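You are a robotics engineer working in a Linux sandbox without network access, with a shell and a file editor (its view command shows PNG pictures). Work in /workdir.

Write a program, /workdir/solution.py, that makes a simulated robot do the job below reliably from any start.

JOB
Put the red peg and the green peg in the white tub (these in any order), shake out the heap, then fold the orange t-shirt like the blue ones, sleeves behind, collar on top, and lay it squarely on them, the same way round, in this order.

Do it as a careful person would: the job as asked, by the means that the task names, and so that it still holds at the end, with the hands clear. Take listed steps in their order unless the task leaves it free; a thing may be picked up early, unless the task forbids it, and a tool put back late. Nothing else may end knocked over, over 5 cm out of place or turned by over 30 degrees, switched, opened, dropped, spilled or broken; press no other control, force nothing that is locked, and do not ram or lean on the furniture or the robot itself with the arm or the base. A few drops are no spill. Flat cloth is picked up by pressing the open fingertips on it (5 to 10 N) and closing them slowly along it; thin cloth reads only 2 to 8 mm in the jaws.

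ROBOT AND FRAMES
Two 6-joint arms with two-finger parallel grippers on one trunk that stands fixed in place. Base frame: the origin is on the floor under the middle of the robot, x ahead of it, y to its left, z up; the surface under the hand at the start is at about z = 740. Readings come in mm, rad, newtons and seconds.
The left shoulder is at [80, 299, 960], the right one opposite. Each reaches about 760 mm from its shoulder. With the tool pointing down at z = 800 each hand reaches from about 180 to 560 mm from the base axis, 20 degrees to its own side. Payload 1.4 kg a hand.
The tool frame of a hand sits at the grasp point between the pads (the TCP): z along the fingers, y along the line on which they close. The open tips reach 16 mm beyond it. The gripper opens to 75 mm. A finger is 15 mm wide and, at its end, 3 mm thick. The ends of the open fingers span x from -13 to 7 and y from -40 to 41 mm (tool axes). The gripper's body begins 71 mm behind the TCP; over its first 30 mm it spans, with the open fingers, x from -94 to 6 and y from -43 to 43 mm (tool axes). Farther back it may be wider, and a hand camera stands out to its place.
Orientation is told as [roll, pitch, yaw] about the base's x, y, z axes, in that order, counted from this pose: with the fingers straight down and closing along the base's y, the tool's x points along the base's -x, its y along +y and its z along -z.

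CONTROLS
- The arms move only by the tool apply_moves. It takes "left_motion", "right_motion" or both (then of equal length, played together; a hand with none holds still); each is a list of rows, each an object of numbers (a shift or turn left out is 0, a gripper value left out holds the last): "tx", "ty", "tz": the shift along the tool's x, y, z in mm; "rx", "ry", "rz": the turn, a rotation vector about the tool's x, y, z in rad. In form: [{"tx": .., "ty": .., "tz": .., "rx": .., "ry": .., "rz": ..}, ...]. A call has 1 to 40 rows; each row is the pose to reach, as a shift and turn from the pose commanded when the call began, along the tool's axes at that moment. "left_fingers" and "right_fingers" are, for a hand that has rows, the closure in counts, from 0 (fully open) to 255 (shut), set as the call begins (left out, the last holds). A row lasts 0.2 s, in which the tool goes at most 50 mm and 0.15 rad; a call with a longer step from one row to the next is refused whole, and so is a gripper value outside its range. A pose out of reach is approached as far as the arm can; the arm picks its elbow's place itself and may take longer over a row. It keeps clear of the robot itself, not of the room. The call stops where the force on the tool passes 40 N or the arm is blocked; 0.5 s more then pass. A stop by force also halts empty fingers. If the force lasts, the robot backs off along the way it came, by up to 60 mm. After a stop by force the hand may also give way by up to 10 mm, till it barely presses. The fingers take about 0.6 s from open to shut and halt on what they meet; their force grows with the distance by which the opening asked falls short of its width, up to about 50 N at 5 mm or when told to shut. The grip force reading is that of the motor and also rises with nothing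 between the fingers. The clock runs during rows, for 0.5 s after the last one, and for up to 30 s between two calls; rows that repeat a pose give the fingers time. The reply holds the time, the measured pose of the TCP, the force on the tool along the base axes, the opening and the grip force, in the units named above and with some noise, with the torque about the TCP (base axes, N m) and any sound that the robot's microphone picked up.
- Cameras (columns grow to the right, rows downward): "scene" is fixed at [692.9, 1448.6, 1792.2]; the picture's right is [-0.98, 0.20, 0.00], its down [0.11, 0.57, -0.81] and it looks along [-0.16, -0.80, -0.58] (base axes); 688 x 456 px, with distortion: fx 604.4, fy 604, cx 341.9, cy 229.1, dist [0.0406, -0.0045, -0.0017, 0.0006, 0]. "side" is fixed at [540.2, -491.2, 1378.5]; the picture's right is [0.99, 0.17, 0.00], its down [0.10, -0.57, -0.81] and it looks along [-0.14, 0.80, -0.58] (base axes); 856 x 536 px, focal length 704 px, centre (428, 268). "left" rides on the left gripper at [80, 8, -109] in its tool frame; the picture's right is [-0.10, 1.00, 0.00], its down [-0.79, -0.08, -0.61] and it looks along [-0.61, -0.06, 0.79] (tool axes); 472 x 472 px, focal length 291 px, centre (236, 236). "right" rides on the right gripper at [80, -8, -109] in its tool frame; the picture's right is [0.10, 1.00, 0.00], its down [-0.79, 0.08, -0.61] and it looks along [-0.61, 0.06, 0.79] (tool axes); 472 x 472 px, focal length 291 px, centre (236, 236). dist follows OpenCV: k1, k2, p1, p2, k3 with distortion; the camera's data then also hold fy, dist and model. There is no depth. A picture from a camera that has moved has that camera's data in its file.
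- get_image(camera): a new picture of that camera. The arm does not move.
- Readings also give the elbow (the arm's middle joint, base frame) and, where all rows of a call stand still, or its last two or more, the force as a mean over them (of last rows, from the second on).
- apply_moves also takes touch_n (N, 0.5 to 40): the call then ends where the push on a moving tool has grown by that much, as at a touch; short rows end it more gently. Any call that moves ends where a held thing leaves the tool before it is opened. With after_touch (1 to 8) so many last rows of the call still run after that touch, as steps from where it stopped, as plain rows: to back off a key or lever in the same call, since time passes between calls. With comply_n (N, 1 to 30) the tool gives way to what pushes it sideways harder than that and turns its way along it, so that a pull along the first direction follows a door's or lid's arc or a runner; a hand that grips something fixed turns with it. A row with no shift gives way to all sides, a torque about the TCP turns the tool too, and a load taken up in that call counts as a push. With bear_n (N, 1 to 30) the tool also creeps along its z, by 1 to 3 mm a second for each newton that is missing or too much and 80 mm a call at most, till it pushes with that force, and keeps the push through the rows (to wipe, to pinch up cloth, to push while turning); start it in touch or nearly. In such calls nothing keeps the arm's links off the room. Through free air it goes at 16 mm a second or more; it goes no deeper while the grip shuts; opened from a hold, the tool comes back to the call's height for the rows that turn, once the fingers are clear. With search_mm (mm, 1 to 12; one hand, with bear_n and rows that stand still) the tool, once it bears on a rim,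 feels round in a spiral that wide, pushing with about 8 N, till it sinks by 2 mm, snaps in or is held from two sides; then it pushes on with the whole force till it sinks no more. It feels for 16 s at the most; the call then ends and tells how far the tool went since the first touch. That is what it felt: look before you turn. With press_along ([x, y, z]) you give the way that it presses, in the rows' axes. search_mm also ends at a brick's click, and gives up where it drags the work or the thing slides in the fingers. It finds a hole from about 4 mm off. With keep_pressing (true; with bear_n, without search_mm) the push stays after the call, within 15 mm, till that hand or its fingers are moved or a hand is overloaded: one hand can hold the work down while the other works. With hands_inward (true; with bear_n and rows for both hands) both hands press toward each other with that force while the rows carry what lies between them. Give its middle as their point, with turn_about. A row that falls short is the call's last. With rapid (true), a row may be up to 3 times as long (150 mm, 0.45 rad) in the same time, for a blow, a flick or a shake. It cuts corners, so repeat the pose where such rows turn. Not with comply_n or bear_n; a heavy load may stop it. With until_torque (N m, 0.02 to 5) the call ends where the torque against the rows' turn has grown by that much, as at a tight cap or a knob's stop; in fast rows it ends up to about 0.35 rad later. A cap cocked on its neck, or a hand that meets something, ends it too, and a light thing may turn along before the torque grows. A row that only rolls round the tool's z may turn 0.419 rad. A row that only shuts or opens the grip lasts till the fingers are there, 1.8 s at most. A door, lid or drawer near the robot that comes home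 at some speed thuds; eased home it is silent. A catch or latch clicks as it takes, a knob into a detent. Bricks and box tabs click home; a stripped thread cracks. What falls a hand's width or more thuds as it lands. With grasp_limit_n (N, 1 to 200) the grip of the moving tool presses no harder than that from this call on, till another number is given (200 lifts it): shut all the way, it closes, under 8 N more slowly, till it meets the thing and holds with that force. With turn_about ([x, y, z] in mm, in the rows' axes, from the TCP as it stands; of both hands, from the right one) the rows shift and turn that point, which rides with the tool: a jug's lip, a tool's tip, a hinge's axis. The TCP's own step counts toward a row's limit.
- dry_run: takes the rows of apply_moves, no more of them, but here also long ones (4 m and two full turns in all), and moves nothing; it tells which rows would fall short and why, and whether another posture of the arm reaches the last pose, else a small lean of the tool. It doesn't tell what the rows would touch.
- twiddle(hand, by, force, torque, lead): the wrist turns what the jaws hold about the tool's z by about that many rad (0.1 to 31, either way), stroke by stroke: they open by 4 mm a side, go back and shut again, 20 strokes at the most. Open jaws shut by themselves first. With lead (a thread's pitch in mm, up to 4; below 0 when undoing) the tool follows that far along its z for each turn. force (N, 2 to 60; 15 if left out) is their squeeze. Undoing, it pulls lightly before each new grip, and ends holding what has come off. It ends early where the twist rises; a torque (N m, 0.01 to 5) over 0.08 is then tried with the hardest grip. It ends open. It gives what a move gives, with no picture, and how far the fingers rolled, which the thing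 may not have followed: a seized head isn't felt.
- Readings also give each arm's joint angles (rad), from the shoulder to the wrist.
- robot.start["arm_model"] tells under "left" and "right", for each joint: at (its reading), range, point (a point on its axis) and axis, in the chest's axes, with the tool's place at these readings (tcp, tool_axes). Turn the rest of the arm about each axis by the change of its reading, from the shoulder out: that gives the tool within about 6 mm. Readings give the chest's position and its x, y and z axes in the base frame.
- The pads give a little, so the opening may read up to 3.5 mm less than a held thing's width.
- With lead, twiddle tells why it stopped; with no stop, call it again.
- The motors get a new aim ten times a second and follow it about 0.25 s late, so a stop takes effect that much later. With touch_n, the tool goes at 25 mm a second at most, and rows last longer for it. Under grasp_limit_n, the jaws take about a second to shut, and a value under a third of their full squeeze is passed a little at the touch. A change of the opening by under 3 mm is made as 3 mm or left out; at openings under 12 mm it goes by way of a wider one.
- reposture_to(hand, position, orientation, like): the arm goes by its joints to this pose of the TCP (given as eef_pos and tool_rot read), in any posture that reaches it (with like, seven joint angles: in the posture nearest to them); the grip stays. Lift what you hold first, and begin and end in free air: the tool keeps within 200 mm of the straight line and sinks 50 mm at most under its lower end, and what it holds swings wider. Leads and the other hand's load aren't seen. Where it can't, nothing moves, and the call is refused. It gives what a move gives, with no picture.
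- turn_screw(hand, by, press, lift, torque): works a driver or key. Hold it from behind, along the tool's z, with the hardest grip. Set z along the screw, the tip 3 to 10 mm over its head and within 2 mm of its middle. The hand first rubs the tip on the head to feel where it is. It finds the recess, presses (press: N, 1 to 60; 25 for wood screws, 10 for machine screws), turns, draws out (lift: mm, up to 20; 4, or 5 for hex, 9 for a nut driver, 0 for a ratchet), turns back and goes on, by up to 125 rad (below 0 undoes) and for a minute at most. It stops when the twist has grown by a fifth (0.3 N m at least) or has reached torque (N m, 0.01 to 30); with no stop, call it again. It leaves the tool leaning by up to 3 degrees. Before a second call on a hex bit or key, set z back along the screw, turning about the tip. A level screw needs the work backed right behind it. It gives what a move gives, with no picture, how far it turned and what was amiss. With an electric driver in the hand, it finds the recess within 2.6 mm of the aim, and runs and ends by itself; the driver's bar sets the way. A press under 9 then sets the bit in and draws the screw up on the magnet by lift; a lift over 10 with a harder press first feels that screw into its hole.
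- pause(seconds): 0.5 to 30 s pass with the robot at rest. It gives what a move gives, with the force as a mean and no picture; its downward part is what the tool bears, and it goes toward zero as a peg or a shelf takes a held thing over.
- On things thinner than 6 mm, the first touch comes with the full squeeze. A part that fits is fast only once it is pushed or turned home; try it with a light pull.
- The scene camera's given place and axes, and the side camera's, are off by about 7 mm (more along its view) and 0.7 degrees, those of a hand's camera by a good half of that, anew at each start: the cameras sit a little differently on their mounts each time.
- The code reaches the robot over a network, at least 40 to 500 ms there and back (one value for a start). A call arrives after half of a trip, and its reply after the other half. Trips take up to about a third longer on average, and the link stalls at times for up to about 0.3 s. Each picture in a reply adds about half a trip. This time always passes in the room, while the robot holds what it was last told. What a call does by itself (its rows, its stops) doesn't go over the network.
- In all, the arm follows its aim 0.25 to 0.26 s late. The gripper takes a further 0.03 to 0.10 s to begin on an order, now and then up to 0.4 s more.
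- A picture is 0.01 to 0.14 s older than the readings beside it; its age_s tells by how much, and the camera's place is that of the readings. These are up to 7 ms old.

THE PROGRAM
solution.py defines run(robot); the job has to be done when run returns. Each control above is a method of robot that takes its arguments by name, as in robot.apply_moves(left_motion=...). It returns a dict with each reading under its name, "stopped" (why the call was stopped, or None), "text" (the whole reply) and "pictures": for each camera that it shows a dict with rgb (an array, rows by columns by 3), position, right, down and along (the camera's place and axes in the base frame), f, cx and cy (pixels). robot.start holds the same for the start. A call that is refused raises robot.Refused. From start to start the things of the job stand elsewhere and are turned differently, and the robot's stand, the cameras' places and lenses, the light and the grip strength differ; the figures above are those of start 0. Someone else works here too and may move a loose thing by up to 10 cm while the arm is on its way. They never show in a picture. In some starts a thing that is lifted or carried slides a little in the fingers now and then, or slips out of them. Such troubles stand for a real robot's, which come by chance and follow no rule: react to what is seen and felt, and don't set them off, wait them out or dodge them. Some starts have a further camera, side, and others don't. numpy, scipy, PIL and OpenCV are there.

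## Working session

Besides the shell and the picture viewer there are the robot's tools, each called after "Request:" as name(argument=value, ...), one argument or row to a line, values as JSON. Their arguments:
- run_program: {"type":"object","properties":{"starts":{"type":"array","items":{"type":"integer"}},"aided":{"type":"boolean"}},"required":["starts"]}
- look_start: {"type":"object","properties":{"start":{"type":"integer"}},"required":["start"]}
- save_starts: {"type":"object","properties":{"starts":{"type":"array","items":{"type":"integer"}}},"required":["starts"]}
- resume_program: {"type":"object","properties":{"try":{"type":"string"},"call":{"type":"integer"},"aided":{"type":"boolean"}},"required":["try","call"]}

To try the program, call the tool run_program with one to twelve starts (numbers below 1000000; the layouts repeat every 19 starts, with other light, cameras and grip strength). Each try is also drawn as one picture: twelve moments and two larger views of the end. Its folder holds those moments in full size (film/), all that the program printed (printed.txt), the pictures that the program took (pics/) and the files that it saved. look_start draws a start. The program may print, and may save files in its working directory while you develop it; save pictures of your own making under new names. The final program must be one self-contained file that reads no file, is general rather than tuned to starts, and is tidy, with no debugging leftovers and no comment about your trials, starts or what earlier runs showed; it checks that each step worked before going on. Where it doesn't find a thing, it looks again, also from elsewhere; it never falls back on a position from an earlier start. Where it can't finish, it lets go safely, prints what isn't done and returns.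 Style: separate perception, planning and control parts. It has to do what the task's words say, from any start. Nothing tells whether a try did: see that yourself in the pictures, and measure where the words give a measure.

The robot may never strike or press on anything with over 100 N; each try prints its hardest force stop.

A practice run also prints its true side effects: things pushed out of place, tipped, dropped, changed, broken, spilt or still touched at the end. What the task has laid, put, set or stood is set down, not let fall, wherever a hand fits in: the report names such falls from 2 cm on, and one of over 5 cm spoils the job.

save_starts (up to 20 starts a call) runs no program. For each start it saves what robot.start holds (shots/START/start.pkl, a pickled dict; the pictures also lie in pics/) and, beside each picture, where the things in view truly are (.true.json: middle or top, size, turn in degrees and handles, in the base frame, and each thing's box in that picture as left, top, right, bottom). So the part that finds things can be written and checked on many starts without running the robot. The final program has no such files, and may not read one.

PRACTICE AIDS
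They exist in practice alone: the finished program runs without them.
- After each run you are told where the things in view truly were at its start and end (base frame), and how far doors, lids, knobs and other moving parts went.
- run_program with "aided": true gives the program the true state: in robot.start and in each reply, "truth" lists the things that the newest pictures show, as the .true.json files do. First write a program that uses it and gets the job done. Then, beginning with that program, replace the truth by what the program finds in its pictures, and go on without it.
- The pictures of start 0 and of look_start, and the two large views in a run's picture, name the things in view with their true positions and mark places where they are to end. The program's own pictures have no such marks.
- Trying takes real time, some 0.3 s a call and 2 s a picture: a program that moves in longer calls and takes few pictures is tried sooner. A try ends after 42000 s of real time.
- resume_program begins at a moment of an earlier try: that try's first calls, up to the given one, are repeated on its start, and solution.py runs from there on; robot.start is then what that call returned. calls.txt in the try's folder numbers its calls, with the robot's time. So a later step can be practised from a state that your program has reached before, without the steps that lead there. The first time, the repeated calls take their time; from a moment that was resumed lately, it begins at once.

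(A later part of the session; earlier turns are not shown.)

```bash
cd /workdir && cat src/r_rig.py src/s_job.py
```

```text
# ---------------------------------------------------------------- control: the robot
JOINT_STIFFNESS = vec(80e3, 80e3, 80e3, 10e3, 10e3, 10e3)
JOINT_STICKING = vec(0.0035, 0.009, 0.008, 0.006, 0.007, 0.006)
JOINT_BIAS = vec(0.0, 0.004, -0.002, 0.0, 0.0, 0.0)


class Rig:
    """Plays paths and takes pictures, keeping track of what each arm was last told."""

    def __init__(self, robot):
        self.robot = robot
        self.reading = robot.start
        self.models = {hand: ArmModel(hand) for hand in HANDS}
        self.lead = {hand: np.zeros(6) for hand in HANDS}
        self.aim, self.told, self.things, self.unsure = {}, {}, {}, set()
        self.lose_track(HANDS)

    def joints(self, hand):
        return np.delete(self.reading[f"{hand}_joint angles"], 2)

    def tip(self, hand):
        return self.models[hand].pose(self.joints(hand))[0]

    def aimed_tip(self, hand):
        return self.models[hand].pose(self.aim[hand])[0]

    def jaw(self, hand):
        return heading_of(self.models[hand].pose(self.aim[hand])[1][:, 1])

    def width(self, hand):
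        return self.reading[f"{hand}_width"]

    def force(self, hand):
        return vec(*self.reading[f"{hand}_force"])

    def path(self):
        return Path(self.models, self.aim)

    def try_plan(self, goals, holding=False):
        return plan(self.models, self.aim, goals, holding, tuple(self.things.values()))

    def plan(self, goals, holding=False):
        steps, _ = self.try_plan(goals, holding)
        if steps is None:
            raise Trouble("a place is out of reach")
        return steps

    def orders(self, hand, path):
        """The joint angles to ask for: ahead of the path by what friction and its forces take."""
        rows, lead = path.rows[hand], self.lead[hand]
        orders = [self.told[hand]]
        for index in range(1, len(rows)):
            lead[:] = np.clip(lead + 2 * (rows[index] - rows[index - 1]), -JOINT_STICKING, JOINT_STICKING)
            give = self.models[hand].slopes(rows[index]) @ path.force(hand, index) / JOINT_STIFFNESS
            orders.append(np.clip(rows[index] + lead + JOINT_BIAS + give, JOINT_LOW + 0.012, JOINT_HIGH - 0.012))
        return np.array(orders)

    def play(self, path, openings=None, **options):
        """Plays a path, setting the openings (mm) as it begins."""
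        openings = openings or {}
        hands = [hand for hand, rows in path.rows.items() if hand in openings or np.ptp(rows, axis=0).max() > 1e-6]
        orders = {hand: self.orders(hand, path) for hand in hands}
        for first in range(0, len(path.rows["left"]) - 1 if hands else 0, 40):
            order = dict(options)
            for hand in hands:
                q = orders[hand][first:first + 41]
                tcp, axes = forward(hand, q)
                steps = np.c_[(tcp[1:] - tcp[0]) @ axes[0], rotvec_of(axes[0].T @ axes[1:])]
                order[f"{hand}_motion"] = [dict(zip(("tx", "ty", "tz", "rx", "ry", "rz"), row)) for row in steps.tolist()]
                if hand in openings:
                    order[f"{hand}_fingers"] = round(255 * (1 - min(openings[hand] / FULL_OPENING, 1)))
                if row_load(hand, q) > 1:
                    order["rapid"] = True
            try:
                self.reading = self.robot.apply_moves(**order)
            except self.robot.Refused as refusal:
                raise Trouble(f"a move was refused: {refusal}") from refusal
            stopped = self.reading["stopped"]
            shortfalls = [float(mm) for mm in re.findall(r"short by ([\d.]+) mm", self.reading["text"])]
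            if stopped or max(shortfalls, default=0) > 30:
                self.lose_track(hands)
                raise Trouble(stopped or "a move fell short")
            self.unsure.update(hands if shortfalls else ())
            self.aim.update({hand: path.rows[hand][first:first + 41][-1] for hand in hands})
            self.told.update({hand: orders[hand][first:first + 41][-1] for hand in hands})

    def lose_track(self, hands):
        for hand in hands:
            self.aim[hand] = self.told[hand] = self.joints(hand)
        self.unsure.update(hands)

    def settle(self, hands=HANDS):
        """In free air, gives an arm its aim anew as an absolute pose where a stop has left it in doubt."""
        for hand in sorted(self.unsure.intersection(hands)):
            tcp, axes = forward(hand, self.told[hand])
            angles = Rotation.from_matrix(axes @ TOOL_DOWN).as_euler("xyz")
            try:
                self.reading = self.robot.reposture_to(hand=hand, position=tcp.tolist(), orientation=angles.tolist(),
                                                       like=np.insert(self.told[hand], 2, 0).tolist())
                self.unsure.discard(hand)
            except self.robot.Refused:
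                self.lose_track([hand])

    def travel(self, steps, openings=None, speed=QUICK):
        self.play(self.path().travel(steps, speed), openings)
        self.settle(steps)

    def moved(self, hand, q, shift):
        """A posture like q, with the fingertips shifted."""
        tip, axes = self.models[hand].pose(q)
        exact = self.models[hand].joints(tip + shift, axes)
        return exact[None] if joint_room(exact) > 0.02 else self.path().bent(hand, q[None], tip + shift)

    def shifted(self, shifts):
        return {hand: self.moved(hand, self.aim[hand], shift) for hand, shift in shifts.items()}

    def backed_off(self, steps, height):
        """The first of the postures, raised: along leaning fingers, or in another way where that leaves no room."""
        def room(choice):
            both = {**self.aim, **{hand: q[0] for hand, q in zip(steps, choice)}}
            gaps = [room_gap(hand, both[hand]) for hand in steps] + [true_gap(self.models, both["left"], both["right"])]
            return np.minimum(gaps, 3).sum()

        choices = []
        for hand, q in steps.items():
            back = UP - self.models[hand].pose(q[0])[1][:, 2]
            ways = back / max(back[2], 1), UP, vec(0.25, 0, 1), vec(-0.25, 0, 1), vec(0, 0.3 * SIDE[hand], 1)
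            choices.append([self.moved(hand, q[0], way * height) for way in ways])
        return dict(zip(steps, max(itertools.product(*choices), key=room)))

    def grip(self, openings, rows=1, newtons=0.0, **options):
        self.play(self.path().press(openings, newtons, rows), openings, **options)

    def look(self, camera):
        picture = self.robot.get_image(camera=camera)["pictures"][camera]
        if camera not in HANDS:
            view = View(camera, picture)
        else:
            view = self.models[camera].view(picture, self.joints(camera))
            if self.models[camera].hidden is not None:
                view.hidden = self.models[camera].hidden_at(self.width(camera))
        for hand in HANDS:
            if hand != camera:
                view.hide(*hull_spheres(hand, self.joints(hand) + self.models[hand].offsets))
        return view


# ---------------------------------------------------------------- control: looking around, and the pegs
OVERVIEW = vec(0.8, -0.44, 1.48, 1.4, 1.9, -1.9)
CALIBRATION_POSTURES = np.array([[0.35, 0.24, 1.44, 1.46, 1.57, 0.0], [0.54, -0.02, 2.19, 0.57, 1.72, 0.34],
                                 [0.23, 0.02, 1.25, 1.48, 1.28, 0.46], [0.39, 0.06, 1.17, 1.44, 1.47, -0.19],
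                                 [0.4, 0.39, 1.28, 1.47, 1.57, -1.17], [0.55, -0.1, 1.37, 1.42, 1.75, -0.71],
                                 OVERVIEW])
OPEN = {hand: FULL_OPENING for hand in HANDS}


class Lookout:
    """Moves the hand cameras to where they see."""

    def __init__(self, rig):
        self.rig, self.first_views = rig, []

    def calibrate(self):
        rig, views = self.rig, self.first_views
        views += [rig.models[hand].view(rig.robot.start["pictures"][hand], rig.joints(hand)) for hand in HANDS]
        for postures_seen in (CALIBRATION_POSTURES, CALIBRATION_POSTURES - vec(0.15, 0, 0, 0, 0, 0)):
            for q in postures_seen:
                rig.play(rig.path().travel({hand: [q] for hand in HANDS}).wait(1), OPEN)
                rig.settle()
                views += [rig.look(hand) for hand in HANDS]
            if Calibration(rig.models, views).run() > 0.8:
                break

    def overview(self, hands=HANDS):
        self.rig.travel({hand: [OVERVIEW] for hand in hands})
        return [self.rig.look(hand) for hand in hands]

    def look_at(self, hand, place, distance):
        offset = CAMERA_PLACE[hand] + distance * vec(-0.29, 0, 0.957) - TIP
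        goal = Goal(over(place, 0), natural_jaw(hand, place), 1.5, offset=offset)
        self.rig.travel(self.rig.plan({hand: [goal]}))
        return self.rig.look(hand)

    def search(self, finder, what, hand, distance, hint=None):
        """Looks from one place after another until a finder's thing shows, and shows again from straight above.

        Returns the thing and that last view."""
        def guesses():
            if hint is not None:
                yield hint
            for views in (lambda: self.first_views, lambda: self.overview(), lambda: [self.rig.look("scene")]):
                found = finder(views())
                if found is not None:
                    yield found.middle
            yield from (vec(x, y * SIDE[hand]) for x in (480, 380) for y in (380, 240, 480, 100))

        for place in guesses():
            for _ in range(2):
                view = self.look_at(hand, place, distance)
                found = finder([view])
                if found is None or np.linalg.norm(found.middle - place) < 70:
                    break
                place = found.middle
            if found is not None:
                return found, view
        raise Trouble(f"the {what} was not found")


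class PegWork:
    """Sets the pegs down side by side in the tub."""

    HAND = "left"
    HOVER_Z, GRASP_Z = TABLE_Z + 85, TABLE_Z + 4
    OPENING, SLOT = 42.0, 14.0

    def __init__(self, rig, lookout):
        self.rig, self.lookout, self.tub = rig, lookout, None

    def stow(self, colour):
        """One look, and one try where needed. Returns whether the peg was seen in the tub."""
        tub, view = self.lookout.search(find_tub, "tub", self.HAND, 330, self.tub)
        self.tub = tub.middle
        inside = {name: peg for name in ("red", "green") for peg in [find_peg([view], name)]
                  if peg is not None and np.linalg.norm(peg.middle - self.tub) < TUB_RADIUS - 8}
        if colour in inside:
            return True
        finder = functools.partial(find_peg, colour=colour)
        self.pick(colour, finder([view]) or self.lookout.search(finder, f"{colour} peg", self.HAND, 330)[0])
        self.place(next(iter(inside.values()), None))
        return False

    def pick(self, colour, peg):
        rig, hand = self.rig, self.HAND
        for _ in range(4):
            jaw = peg.heading + np.pi / 2
            steps = rig.plan({hand: [Goal((*peg.middle, z), jaw, 0.6, sway=0.17) for z in (self.HOVER_Z, self.GRASP_Z)]})
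            rig.travel(steps, {hand: self.OPENING})
            before, peg = peg, find_peg([rig.look(hand)], colour)
            if peg is None:
                raise Trouble(f"the {colour} peg is no longer there")
            if np.linalg.norm(peg.middle - before.middle) < 8 and abs(np.sin(peg.heading - before.heading)) < 0.2:
                break
        down = rig.path().bent(hand, steps[hand][1:], vec(*peg.middle, self.GRASP_Z))
        rig.play(rig.path().through({hand: down}, GENTLE))
        self.level_with(self.GRASP_Z)
        rig.grip({hand: 0}, rows=5, grasp_limit_n=20)
        if not 6 < rig.width(hand) < 32:
            rig.grip({hand: self.OPENING})
            raise Trouble(f"the {colour} peg was missed")
        rig.play(rig.path().through(rig.shifted({hand: 80 * UP}), STEADY))

    def place(self, neighbour):
        rig, hand = self.rig, self.HAND
        jaw = natural_jaw(hand, self.tub)
        if neighbour is not None:
            jaw = neighbour.heading + np.pi / 2
            jaw += np.pi * (toward(jaw) @ (neighbour.middle - self.tub) > 0)
        self.tub = self.lookout.search(find_tub, "tub", hand, 300, self.tub)[0].middle
        slot = self.tub + self.SLOT * toward(jaw)
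        rest = self.GRASP_Z + TUB_FLOOR
        steps = rig.plan({hand: [Goal((*slot, z), jaw, 0.6, sway=0.17) for z in (self.HOVER_Z, rest)]})
        rig.play(rig.path().travel(steps, STEADY).wait(1).through(part_of(steps, 1), GENTLE))
        self.level_with(rest)
        rig.grip({hand: rig.width(hand) + 12}, grasp_limit_n=200)
        rig.play(rig.path().through(part_of(steps, 0, 1), GENTLE))

    def level_with(self, z):
        """Makes up for the soft joints where they have left the fingertips too high."""
        high = self.rig.tip(self.HAND)[2] - z
        if high > 2:
            self.rig.play(self.rig.path().through(self.rig.shifted({self.HAND: -min(high, 7) * UP}), GENTLE))
```

```bash
cd /workdir && cat src/t_shirt.py dev/spy.py dev/e5.py dev/e6.py dev/build.sh
```

```text
# ---------------------------------------------------------------- control: the t-shirt
TAUT = 3.5


class ClothHands:
    """Pinches cloth up and lets it go."""

    HOVER, CREEP_FROM, CREEP = 75.0, 20.0, 55.0
    PRESS, EMPTY = 6.0, 1.6

    def __init__(self, rig):
        self.rig = rig

    def pinch(self, steps, opening=PINCH_OPENING):
        """Pinches in the first of the postures."""
        rig = self.rig
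        down = part_of(steps, 0, 1)
        path = rig.path().travel(rig.backed_off(down, self.HOVER))
        path.through(rig.backed_off(down, self.CREEP_FROM), 150, ease=False).through(down, self.CREEP, ease=False)
        rig.play(path.press(down, self.PRESS / 2, 1).press(down, self.PRESS, 1), dict.fromkeys(down, opening))
        path = rig.path().press(down, self.PRESS + 0.5, 4).through(rig.backed_off(down, 15), GENTLE)
        rig.play(path, dict.fromkeys(down, 0))
        self.check_hold(down)

    def holds(self, hand):
        return self.EMPTY < self.rig.width(hand) < 32

    def check_hold(self, hands):
        if not all(self.holds(hand) for hand in hands):
            raise Trouble("the cloth is not between the fingers")

    def release(self, hands, shift=(0, 0), opening=PINCH_OPENING):
        """Opens the fingers, takes them up and away, and returns to where the cameras see the table."""
        rig = self.rig
        path = rig.path().wait(2).through(rig.shifted({hand: vec(*shift, 12) for hand in hands}), GENTLE, ease=False)
        path.through(rig.backed_off({hand: path.rows[hand][-1:] for hand in hands}, 60), STEADY, ease=False)
        rig.play(path.travel({hand: [OVERVIEW] for hand in hands}), dict.fromkeys(hands, opening))
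        rig.settle(hands)

    def spanned(self, steps):
        """The postures, set as much farther apart or closer together as the taut cloth has let the hands go."""
        rig = self.rig
        more = sum(SIDE[hand] * (rig.tip(hand) - rig.aimed_tip(hand))[1] for hand in HANDS) / 2
        return {hand: rig.path().bent(hand, q, rig.models[hand].pose(q)[0] + vec(0, SIDE[hand] * more, 0))
                for hand, q in steps.items()}

    @staticmethod
    def shake(path, steps):
        """Goes up through the first two postures, then jerks between the second and the third."""
        path.through(part_of(steps, 0, 2), 380).pull(TAUT * (len(steps) == 2))
        for index in (2, 1, 2, 1):
            path.through(part_of(steps, index, index + 1), 2000, ease=False)
        return path


class ShirtWork:
    """Opens the heap out, folds it, and lays it on the pile."""

    INSETS = PINCH_INSET + 13.0 * np.arange(5)

    def __init__(self, rig, lookout, lane, pile):
        self.rig, self.lookout, self.lane, self.pile = rig, lookout, lane, pile
        self.hands, self.shapes = ClothHands(rig), FoldedShapes()

    def survey(self):
        return Cloth(self.lookout.overview())

    def best_plan(self, options):
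        """Of some options (goals, extra cost, label), the postures and label of the cheapest that is in reach."""
        planned = [(*self.rig.try_plan(goals), extra, label) for goals, extra, label in options]
        steps, _, _, label = min(planned, key=lambda entry: entry[1] + entry[2])
        return steps, label

    def reachable(self, hand, tip, least):
        """A pinch as near to a corner as the hand can get."""
        goals = [pinch_goal(tip, inset) for inset in self.INSETS if inset >= least]
        return next((goal for goal in goals if self.rig.try_plan({hand: [goal]})[0]), goals[-1])

    def open_out(self):
        """Shakes and lays the shirt until it lies open and front up. Returns how it then lies."""
        laid, guesses = False, 0
        for _ in range(TUNE["rounds"]):
            cloth = self.survey()
            layout = self.shapes.fit(cloth)
            frame = open_frame(cloth, layout)
            if frame:
                return cloth, frame
            guesses = guesses + 1 if layout.misfit >= 0.25 else 0
            try:
                if not laid or cloth.area < 42e3 or guesses > 2:
                    guesses = 0
                    self.shake_out(cloth)
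                else:
                    self.lay_again(cloth, layout)
                laid = True
            except Trouble:
                self.put_down()
        raise Trouble("the t-shirt did not come to lie flat")

    def shake_out(self, cloth):
        """One hand lifts the shirt by a corner and shakes it; the other then takes what hung lowest."""
        rig = self.rig
        for tip, _ in cloth.corners() + [(cloth.farthest_from(vec(900, self.lane)), 1)]:
            steps, holder = self.best_plan([({hand: [pinch_goal(tip, PINCH_INSET, 1.0)]}, 0, hand) for hand in HANDS])
            if steps:
                break
        else:
            raise Trouble("the t-shirt is out of reach")
        self.hands.pinch(steps)
        steps = rig.plan({holder: trail_goals(holder, tip, self.lane)})
        path = self.hands.shake(rig.path(), steps)
        rig.play(path.through(part_of(steps, 3, 4), 330).through(part_of(steps, 4), 330))
        taker, held = OTHER[holder], rig.tip(holder)[:2]
        tip = Cloth([rig.look(taker)]).farthest_from(held + (0, 150 * SIDE[holder]))
        self.hands.pinch(rig.plan({taker: [pinch_goal(tip, PINCH_INSET - 4)]}))
        grips = {hand: Grip(Spot(rig.tip(hand)[:2], rig.jaw(hand)), None) for hand in HANDS}
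        spread = Spread(grips, self.lane)
        self.lay(rig.plan({hand: spread.lifting(hand) + spread.laying(hand) for hand in HANDS}, holding=True))

    def lay_again(self, cloth, layout):
        for grips, inset in itertools.product(grip_choices(cloth, layout)[:6], self.INSETS[:4]):
            spread = Spread(grips, self.lane)
            steps, _ = self.rig.try_plan({hand: [self.reachable(hand, grips[hand].tip, inset)]
                                          + spread.lifting(hand) + spread.laying(hand) for hand in HANDS})
            if steps:
                self.hands.pinch(steps)
                return self.lay(part_of(steps, 1))
        return self.shake_out(cloth)

    def lay(self, steps):
        rig = self.rig
        rig.play(self.hands.shake(rig.path(), steps))
        self.hands.check_hold(HANDS)
        steps = self.hands.spanned(part_of(steps, 3))
        path = rig.path().pull(TAUT).through(part_of(steps, 0, 1), 350).through(part_of(steps, 1), 330)
        rig.play(path.pull(TAUT).wait(1).pull(0))
        self.hands.release(HANDS, (-12, 0))

    def tuck_sides(self, cloth, frame):
        rig = self.rig
        steps = rig.plan(tuck_goals(cloth, frame, TUNE["width"], self.lane))
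        self.hands.pinch(steps, TUNE["pleat"])
        rig.play(rig.path().through(part_of(steps, 1, 2), 200).pull(TAUT))
        self.hands.check_hold(HANDS)
        rig.look("scene")
        steps = self.hands.spanned(part_of(steps, 2))
        path = rig.path().pull(TAUT).through(part_of(steps, 0, 2), 150).wait(1).pull(TAUT)
        rig.play(path.through(part_of(steps, 2), 130).pull(TAUT / 2).wait(1).pull(0))
        self.hands.release(HANDS, (-12, 0), 24)

    def stack(self, cloth, strip):
        rig = self.rig
        for slant in (0.0, 0.15, 0.3, 0.45, 0.6):
            steps, _ = rig.try_plan(carry_goals(strip, self.pile, slant))
            if steps:
                break
        rig.robot.note("slant", slant)
        self.hands.pinch(steps, TUNE["bite"])
        rig.play(rig.path().through(part_of(steps, 1, 2), TUNE["rise"]))
        rig.look("scene"); rig.look("side")
        rig.play(rig.path().through(part_of(steps, 2, 5), 150))
        rig.look("scene"); rig.look("side")
        self.hands.check_hold(HANDS)
        rig.play(rig.path().through(part_of(steps, 5), 110))
        rig.look("side")
        self.hands.release(HANDS, -12 * toward(self.pile.collar_heading), 28)

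    def put_down(self):
        """Lowers whatever the hands still hold onto the table, and lets go."""
        rig = self.rig
        high = [hand for hand in HANDS if self.hands.holds(hand) and rig.tip(hand)[2] > TABLE_Z + 70]
        if high:
            points = {hand: over((TRAIL_X, self.lane + 140 * SIDE[hand]), 60) for hand in high}
            goals = {hand: [Goal(point, rig.jaw(hand), 1.6, sway=0.5)] for hand, point in points.items()}
            idle = {hand: [OVERVIEW] for hand in HANDS if hand not in high}
            if idle:
                rig.travel(idle)
            rig.travel(rig.plan(goals), speed=STEADY)
        self.hands.release([hand for hand in HANDS if np.abs(rig.aim[hand] - OVERVIEW).max() > 0.05] or HANDS)


TUNE=dict(end=85,drag=45,tilt=0.75,rounds=5,back=0,lay=0.8,width=170,pleat=40,mid=6,bite=44,peel=0,length=200,ruck=30,gathers=0,rise=130)
def fmt(x):
    if isinstance(x,Box): return 'Box(%s %s %d over %.0f fill %.2f)'%(x.origin.round(),x.size.round(),np.degrees(wrap(x.collar_heading)),x.overhang,x.filled)
    if isinstance(x,Layout): return 'Lay(%s %d m%.2f)'%(x.origin.round(),np.degrees(wrap(x.angle)),x.misfit)
    if isinstance(x,Frame): return 'Frame(%s %d)'%(x.origin.round(),np.degrees(wrap(x.angle)))
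    if isinstance(x,Cloth): return 'Cloth(%d%s)'%(x.area/100,'' if x.print_place is None else ' sun')
    if isinstance(x,Spot): return 'Spot(%s %d)'%(x.middle.round(),np.degrees(wrap(x.heading)))
    if isinstance(x,Spread): return 'Spread(%d y%d %s)'%(x.span,x.centre,[round(v) for v in x.leads.values()])
    if isinstance(x,(list,tuple)): return '['+' '.join(map(fmt,x))+']'
    if isinstance(x,dict): return '{'+','.join(k[0] for k in x)+'}'
    if isinstance(x,float): return '%.1f'%x
    return str(x)[:30]
def spy(tap,rig):
    def wrapm(cls,name,after=None,quiet=False):
        fn=getattr(cls,name)
        def w(self,*a,**k):
            if not quiet: tap.note(name,*map(fmt,a))
            try: r=fn(self,*a,**k)
            except Trouble as t:
                if not getattr(t,'noted',0): tap.note('TROUBLE',name,t,rig.width('left'),rig.width('right')); t.noted=1
                raise
            if after: after(r,*a)
            return r
        setattr(cls,name,w)
    def keys():
        t=[t for t in tap.truth or [] if 'orange' in t['name']]
        return t[0] if t else None
    def pinched(r,steps,*a):
        o=[]
        for h,q in steps.items():
            p,ax=rig.models[h].pose(q[0]); o.append((h[0],p[:2].round().astype(int).tolist(),'jaw',round(np.degrees(heading_of(ax[:,1]))),'w',rig.width(h)))
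            tap.keep('pinch',(h,p,ax[:,1],cnt[0]))
        tap.note('  pinched',*o)
    cnt=[0]; sv=ShirtWork.survey
    def survey(self,*a):
        cnt[0]+=1; tap.keep('tag','s%d'%cnt[0]); c=sv(self,*a); tap.keep('tag','x%d'%cnt[0]); k=keys()
        tap.note('S%d'%cnt[0],fmt(c),(k['lies_open'],k['top_z']) if k else ''); return c
    ShirtWork.survey=survey
    for n in ('shake_out','lay_again','lay','tuck_sides','stack','put_down','restack'):
        if hasattr(ShirtWork,n): wrapm(ShirtWork,n)
    wrapm(ClothHands,'pinch',pinched,True); wrapm(PegWork,'stow',None,True)
def run(robot):
    tap=Tap(robot); rig=Rig(tap); look=Lookout(rig); pegs=PegWork(rig,look); n=start_no(); spy(tap,rig)
    TUNE.update(pleat=(32,46)[n%2],bite=(40,62)[n//2%2]); tap.note(TUNE)
    try:
        look.calibrate(); keep_models(tap,rig)
        for colour in ('red','green'):
            for k in range(3):
                try:
                    if pegs.stow(colour): tap.note(colour,'in'); break
                except Trouble as t:
                    rig.play(rig.path().through(rig.shifted({'left':70*UP}),STEADY),grasp_limit_n=200)
        tap.keep('tag','pile'); pile=look.search(find_pile,'pile','right',500)[0]; tap.note(fmt(pile))
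        rig.things={'pile':(pile.middle,155),'tub':(pegs.tub,80)}
        edge=max(pile.place(pile.size/2*c)[1] for c in ((1,1),(1,-1),(-1,1),(-1,-1)))
        lane=np.clip(edge+255,-40,50); tap.note('lane',round(lane),pegs.tub)
        w=ShirtWork(rig,look,lane,pile)
        cloth,frame=w.open_out(); w.tuck_sides(cloth,frame); cloth=w.survey(); w.stack(cloth,Box(cloth,frame.angle-np.pi/2))
        tap.keep('tag','end'); v=look.look_at('right',pile.middle,480); tap.note('END',fmt(Box(Cloth([v],z=PILE_Z+10),pile.collar_heading)))
    except Exception:
        tap.note(traceback.format_exc()[-700:]); print('EXC')
def resumed(tap,rig,src):
    f=open(f'/workdir/runs/{src}_start{start_no()}/log2.pkl','rb')
    while True:
        name,kw,r,*_=pickle.load(f)
        if name=='keep' and kw['tag']=='models':
            for h in HANDS: rig.models[h].__dict__.update(r['obj'][h])
            break
    keep_models(tap,rig); rig.settle()
    line=[l for l in open(f'/workdir/runs/{src}_start{start_no()}/notes.txt')]
    x,y,w,l,a=map(float,re.findall(r'-?[\d.]+',[l for l in line if '] Box' in l][0].split('Box')[1])[:5])
    pile=Box.__new__(Box); Frame.__init__(pile,vec(x,y),np.radians(a+90)); pile.middle=pile.origin; pile.size=vec(w,l); pile.collar_heading=np.radians(a)
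    return pile
def run(robot):
    tap=Tap(robot); rig=Rig(tap); look=Lookout(rig); n=start_no(); spy(tap,rig)
    TUNE.update(bite=56,inset=17,end=95,drag=45,top=0,tilt=0.6); tap.note(TUNE)
    try:
        pile=resumed(tap,rig,'009'); rig.things={'pile':(pile.middle,155)}
        pile.origin=pile.middle=pile.place((240,10))
        w=ShirtWork(rig,look,0,pile)
        cloth=w.survey(); b=Box(cloth,np.pi/2*np.sign(cloth.print_place[1]-cloth.middle[1])); b.origin[0]=484; w.stack(cloth,b)
        tap.keep('tag','end'); v=look.look_at('right',pile.middle,480); tap.note('END',fmt(Box(Cloth([v],z=752+TUNE["top"]),pile.collar_heading)))
    except Exception:
        tap.note(traceback.format_exc()[-700:]); print('EXC')
#!/bin/sh
cd /workdir; cat src/*.py dev/tap.py "$@" > solution.py; python3 -m py_compile solution.py
```

```bash
cd /workdir && cat dev/tap.py dev/ed.py dev/c1.py dev/v4.py dev/v6.py dev/t29.py; ls runs | tr '\n' ' '
```

```text
import pickle, time as _time, traceback, os
class Tap:
    """dev only: logs every call"""
    def __init__(s, robot):
        s._r=robot; s.start=robot.start; s.Refused=robot.Refused; s.f=open('log2.pkl','wb'); s.t=open('notes.txt','w'); s.n=0; s.clock=robot.start['clock']; s.t0=_time.time(); s.truth=robot.start.get('truth')
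        s.put('start',{},robot.start)
    def put(s,name,kw,r):
        r=dict(r); r['pictures']={c:{k:v for k,v in p.items() if k!='rgb'} for c,p in (r.get('pictures') or {}).items()}
        pickle.dump((name,kw,r,_time.time()-s.t0,_time.process_time()),s.f); s.f.flush()
    def note(s,*a):
        with np.printoptions(precision=2,suppress=True,linewidth=200):
            print('[%d %.0fs %.0fm]'%(s.n,s.clock,(_time.time()-s.t0)/60),*a,file=s.t,flush=True)
    def keep(s,tag,obj):
        pickle.dump(('keep',{'tag':tag},{'obj':obj},_time.time()-s.t0,_time.process_time()),s.f); s.f.flush()
    def __getattr__(s,name):
        fn=getattr(s._r,name)
        def call(**kw):
            s.n+=1
            try: r=fn(**kw)
            except s.Refused as e:
                s.put(name,kw,{'refused':str(e)}); s.note('REFUSED',name,str(e)[:200]); raise
            s.clock=r.get('clock',s.clock); s.truth=r.get('truth') or s.truth
            if r.get('stopped'): s.note('STOP',r['stopped'])
            for line in r['text'].split('\n'):
                if 'short by' in line and name!='dry_run': s.note(line[:250])
            s.put(name,kw,r); return r
        return call
def keep_models(tap,rig): tap.keep('models',{h:dict(m.__dict__) for h,m in rig.models.items()})
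def start_no(): return int(os.getcwd().split('start')[-1].split('_')[0])
def sub(f,*pairs):
    p='/workdir/'+f;s=open(p).read()
    for a,b in zip(pairs[::2],pairs[1::2]):
        assert s.count(a)==1,(f,s.count(a),a)
        s=s.replace(a,b)
    open(p,'w').write(s)
def between(f,a,b,new):
    p='/workdir/'+f;s=open(p).read();i=s.index(a);j=s.index(b,i+1) if b else len(s)
    open(p,'w').write(s[:i]+new+s[j:])
import glob,pickle,json,sys,os,time
for f in sorted(glob.glob('/workdir/src/*.py')): exec(compile(open(f).read(),f,'exec'))
sys.path.insert(0,'/workdir/dev');from mont import mont
np.set_printoptions(precision=2,suppress=True,linewidth=200,legacy='1.25')
class Run:
    def __init__(s,name):
        s.name=name;s.dir=f'/workdir/runs/{name}';s.log=[];s.kept={};s.pics=[];s.calls=[]
        f=open(s.dir+'/log2.pkl','rb')
        while True:
            try: s.log.append(pickle.load(f))
            except Exception: break
        files={c:sorted(glob.glob(f'{s.dir}/pics/*_{c}.png')) for c in ('left','right','scene','side')}
        s.models={h:ArmModel(h) for h in HANDS};state=None;tag=None
        for name,kw,r,t,cpu in s.log:
            if name=='keep':
                s.kept.setdefault(kw['tag'],[]).append(r['obj']); tag=r['obj'] if kw['tag']=='tag' else tag
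                if kw['tag']=='models':
                    for h in HANDS: s.models[h].__dict__.update(r['obj'][h])
                continue
            s.calls.append((name,kw,r,t,cpu))
            if 'left_eef_pos' in r: state=r
            for c,p in r.get('pictures',{}).items():
                s.pics.append(dict(p,cam=c,file=files[c].pop(0) if files[c] else None,state=state,truth=r.get('truth'),call=len(s.calls)-1,tag=tag))
    def view(s,p):
        p=dict(p,rgb=cv2.imread(p['file'])[...,::-1].copy());c=p['cam']
        if c not in HANDS: return View(c,p)
        v=s.models[c].view(p,np.delete(p['state'][c+'_joint angles'],2))
        v.hidden=s.models[c].hidden_at(p['state'][c+'_width']);o=OTHER[c]
        v.hide(*hull_spheres(o,np.delete(p['state'][o+'_joint angles'],2)+s.models[o].offsets))
        return v
def runs(prefix): return [Run(os.path.basename(d)) for d in sorted(glob.glob(f'/workdir/runs/{prefix}_start*'),key=lambda d:int(d.split('start')[-1].split('_')[0]))]
def save(im,name='a'): cv2.imwrite(f'/workdir/view/{name}.png',im)
import sys
_mm=__name__;__name__='x';exec(open('/workdir/dev/v3.py').read())
F=FoldedShapes()
def panel(r,ps,g,fit=True):
    c=Cloth([r.view(p) for p in ps]);lay=F.fit(c);k=int(ps[0]['tag'][1:])
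    V=[r.view(p) for p in ps[:2]];im=ortho(r,ps[0],g);im2=ortho(r,ps[1],g);m=V[0].sample(~V[0].hidden,g.points)<0.9;im[m]=im2[m]
    if fit and lay.misfit<0.4: 
        P=lay.place(np.vstack([np.linspace(a,b,12) for a,b in zip(PATTERN,np.roll(PATTERN,-1,0))]));b=lay.beyond(P);P=P-2*np.minimum(b,0)[:,None]*toward(lay.crease.heading)
        cv2.polylines(im,[g.to_pixels(P).astype(np.int32)],True,(0,255,0) if lay.misfit<0.25 else (0,120,0),1,cv2.LINE_AA)
    for h,p,j,n in r.kept.get('pinch',[]):
        if n==k: cv2.line(im,g.to_pixels(p-22*j).astype(int).tolist(),g.to_pixels(p+22*j).astype(int).tolist(),(255,255,0) if h=='left' else (255,0,0),2)
    if c.print_place is not None: cv2.circle(im,g.to_pixels(c.print_place).astype(int).tolist(),3,(255,0,255),-1)
    return im,f'{r.name[9:]} s{k} m{lay.misfit:.2f} a{c.area/100:.0f}'
if _mm=='__main__':
    g=Grid((170,770),(-290,310),2.4,745);ims=[];lab=[];cols=8
    for n in sys.argv[2:]:
        r=Run(sys.argv[1]+'_start'+n);S=states(r,'s')[1:]
        for ps in S:
            a,b=panel(r,ps,g);ims.append(a);lab.append(b)
    save(mont(ims,cols,245,245,lab))
import sys
__name__='x';exec(open('/workdir/dev/v4.py').read())
ims=[];lab=[]
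def crop(r,p,pt,mm):
    v=r.view(p);R=int(min(mm*v.focal[0]/np.linalg.norm(pt-v.position),200));u,w=np.clip(v.project(pt).astype(int),R,np.array(v.rgb.shape[1::-1])-R);return v.rgb[max(w-R,0):w+R,max(u-R,0):u+R,::-1]
cols=0
for n in sys.argv[1:]:
    r=Run(n);tags=[p['tag'] for p in r.pics if (p['tag'] or '').startswith('x')];row=[]
    for p in r.pics:
        if p['tag']==tags[-1]:
            t=vec(*p['state']['right_eef_pos']);t[2]=max(t[2]-110,780);row.append(crop(r,p,t,170))
    e=[p for p in r.pics if p['tag']=='end']
    if e: z=[t for t in e[-1]['truth'] if 'orange' in t['name']][0]['centre'][2] if e[-1]['truth'] else 795;m=Cloth([r.view(e[-1])],z=z).middle;row.append(ortho(r,e[-1],Grid((m[0]-170,m[0]+170),(m[1]-170,m[1]+170),1,z),False))
    cols=cols or len(row);row=(row+[row[0]*0]*cols)[:cols];ims+=row;lab+=[n]+['']*(cols-1)
save(mont(ims,min(cols,6),280,280,lab))
__name__='x';exec(open('/workdir/dev/v4.py').read())
ims=[];lab=[];g=Grid((170,770),(-290,310),1.6,745);_all=all
def all(c):
    global last
    last=''.join(str(i) for i,v in enumerate(c) if not v) if isinstance(c,tuple) else '';return _all(c)
for r in runs(sys.argv[1]):
    for ps in states(r,'s')[1:]:
        c=Cloth([r.view(p) for p in ps])
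        if c.print_place is None or c.area<1.05e5: continue
        last='m';lay=F.fit(c);f=align(c,lay);ok=open_frame(c,lay);im,l=panel(r,ps,g,False)
        cv2.polylines(im,[g.to_pixels(f.place(PATTERN)).astype(np.int32)],1,(0,255,0) if ok else (255,0,0),1,cv2.LINE_AA)
        cv2.polylines(im,[g.to_pixels(c.outline).astype(np.int32)],1,(255,255,255),1)
        ims.append(im);lab.append(l+str(f.local(c.print_place).round())+' x'+last)
save(mont(ims,5,375,375,lab))
002_start7 003_start7 004_start0 004_start1 004_start10 004_start11 004_start12 004_start2 004_start3 004_start4 004_start5 004_start6 004_start8 004_start9 005_start0 005_start1 005_start2 005_start3 005_start4 005_start5 006_start6 006_start7 006_start8 007_start0 007_start1 007_start10 007_start11 007_start2 007_start3 007_start4 007_start5 007_start6 007_start7 007_start8 007_start9 008_start12 008_start13 008_start14 008_start15 008_start16 008_start17 008_start18 008_start19 008_start20 008_start21 008_start22 008_start23 009_start24 009_start25 009_start26 009_start27 009_start28 009_start29 009_start30 009_start31 009_start32 009_start33 009_start34 009_start35 010_start31 011_start31 012_start31 013_start31 014_start31 015_start31 
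```

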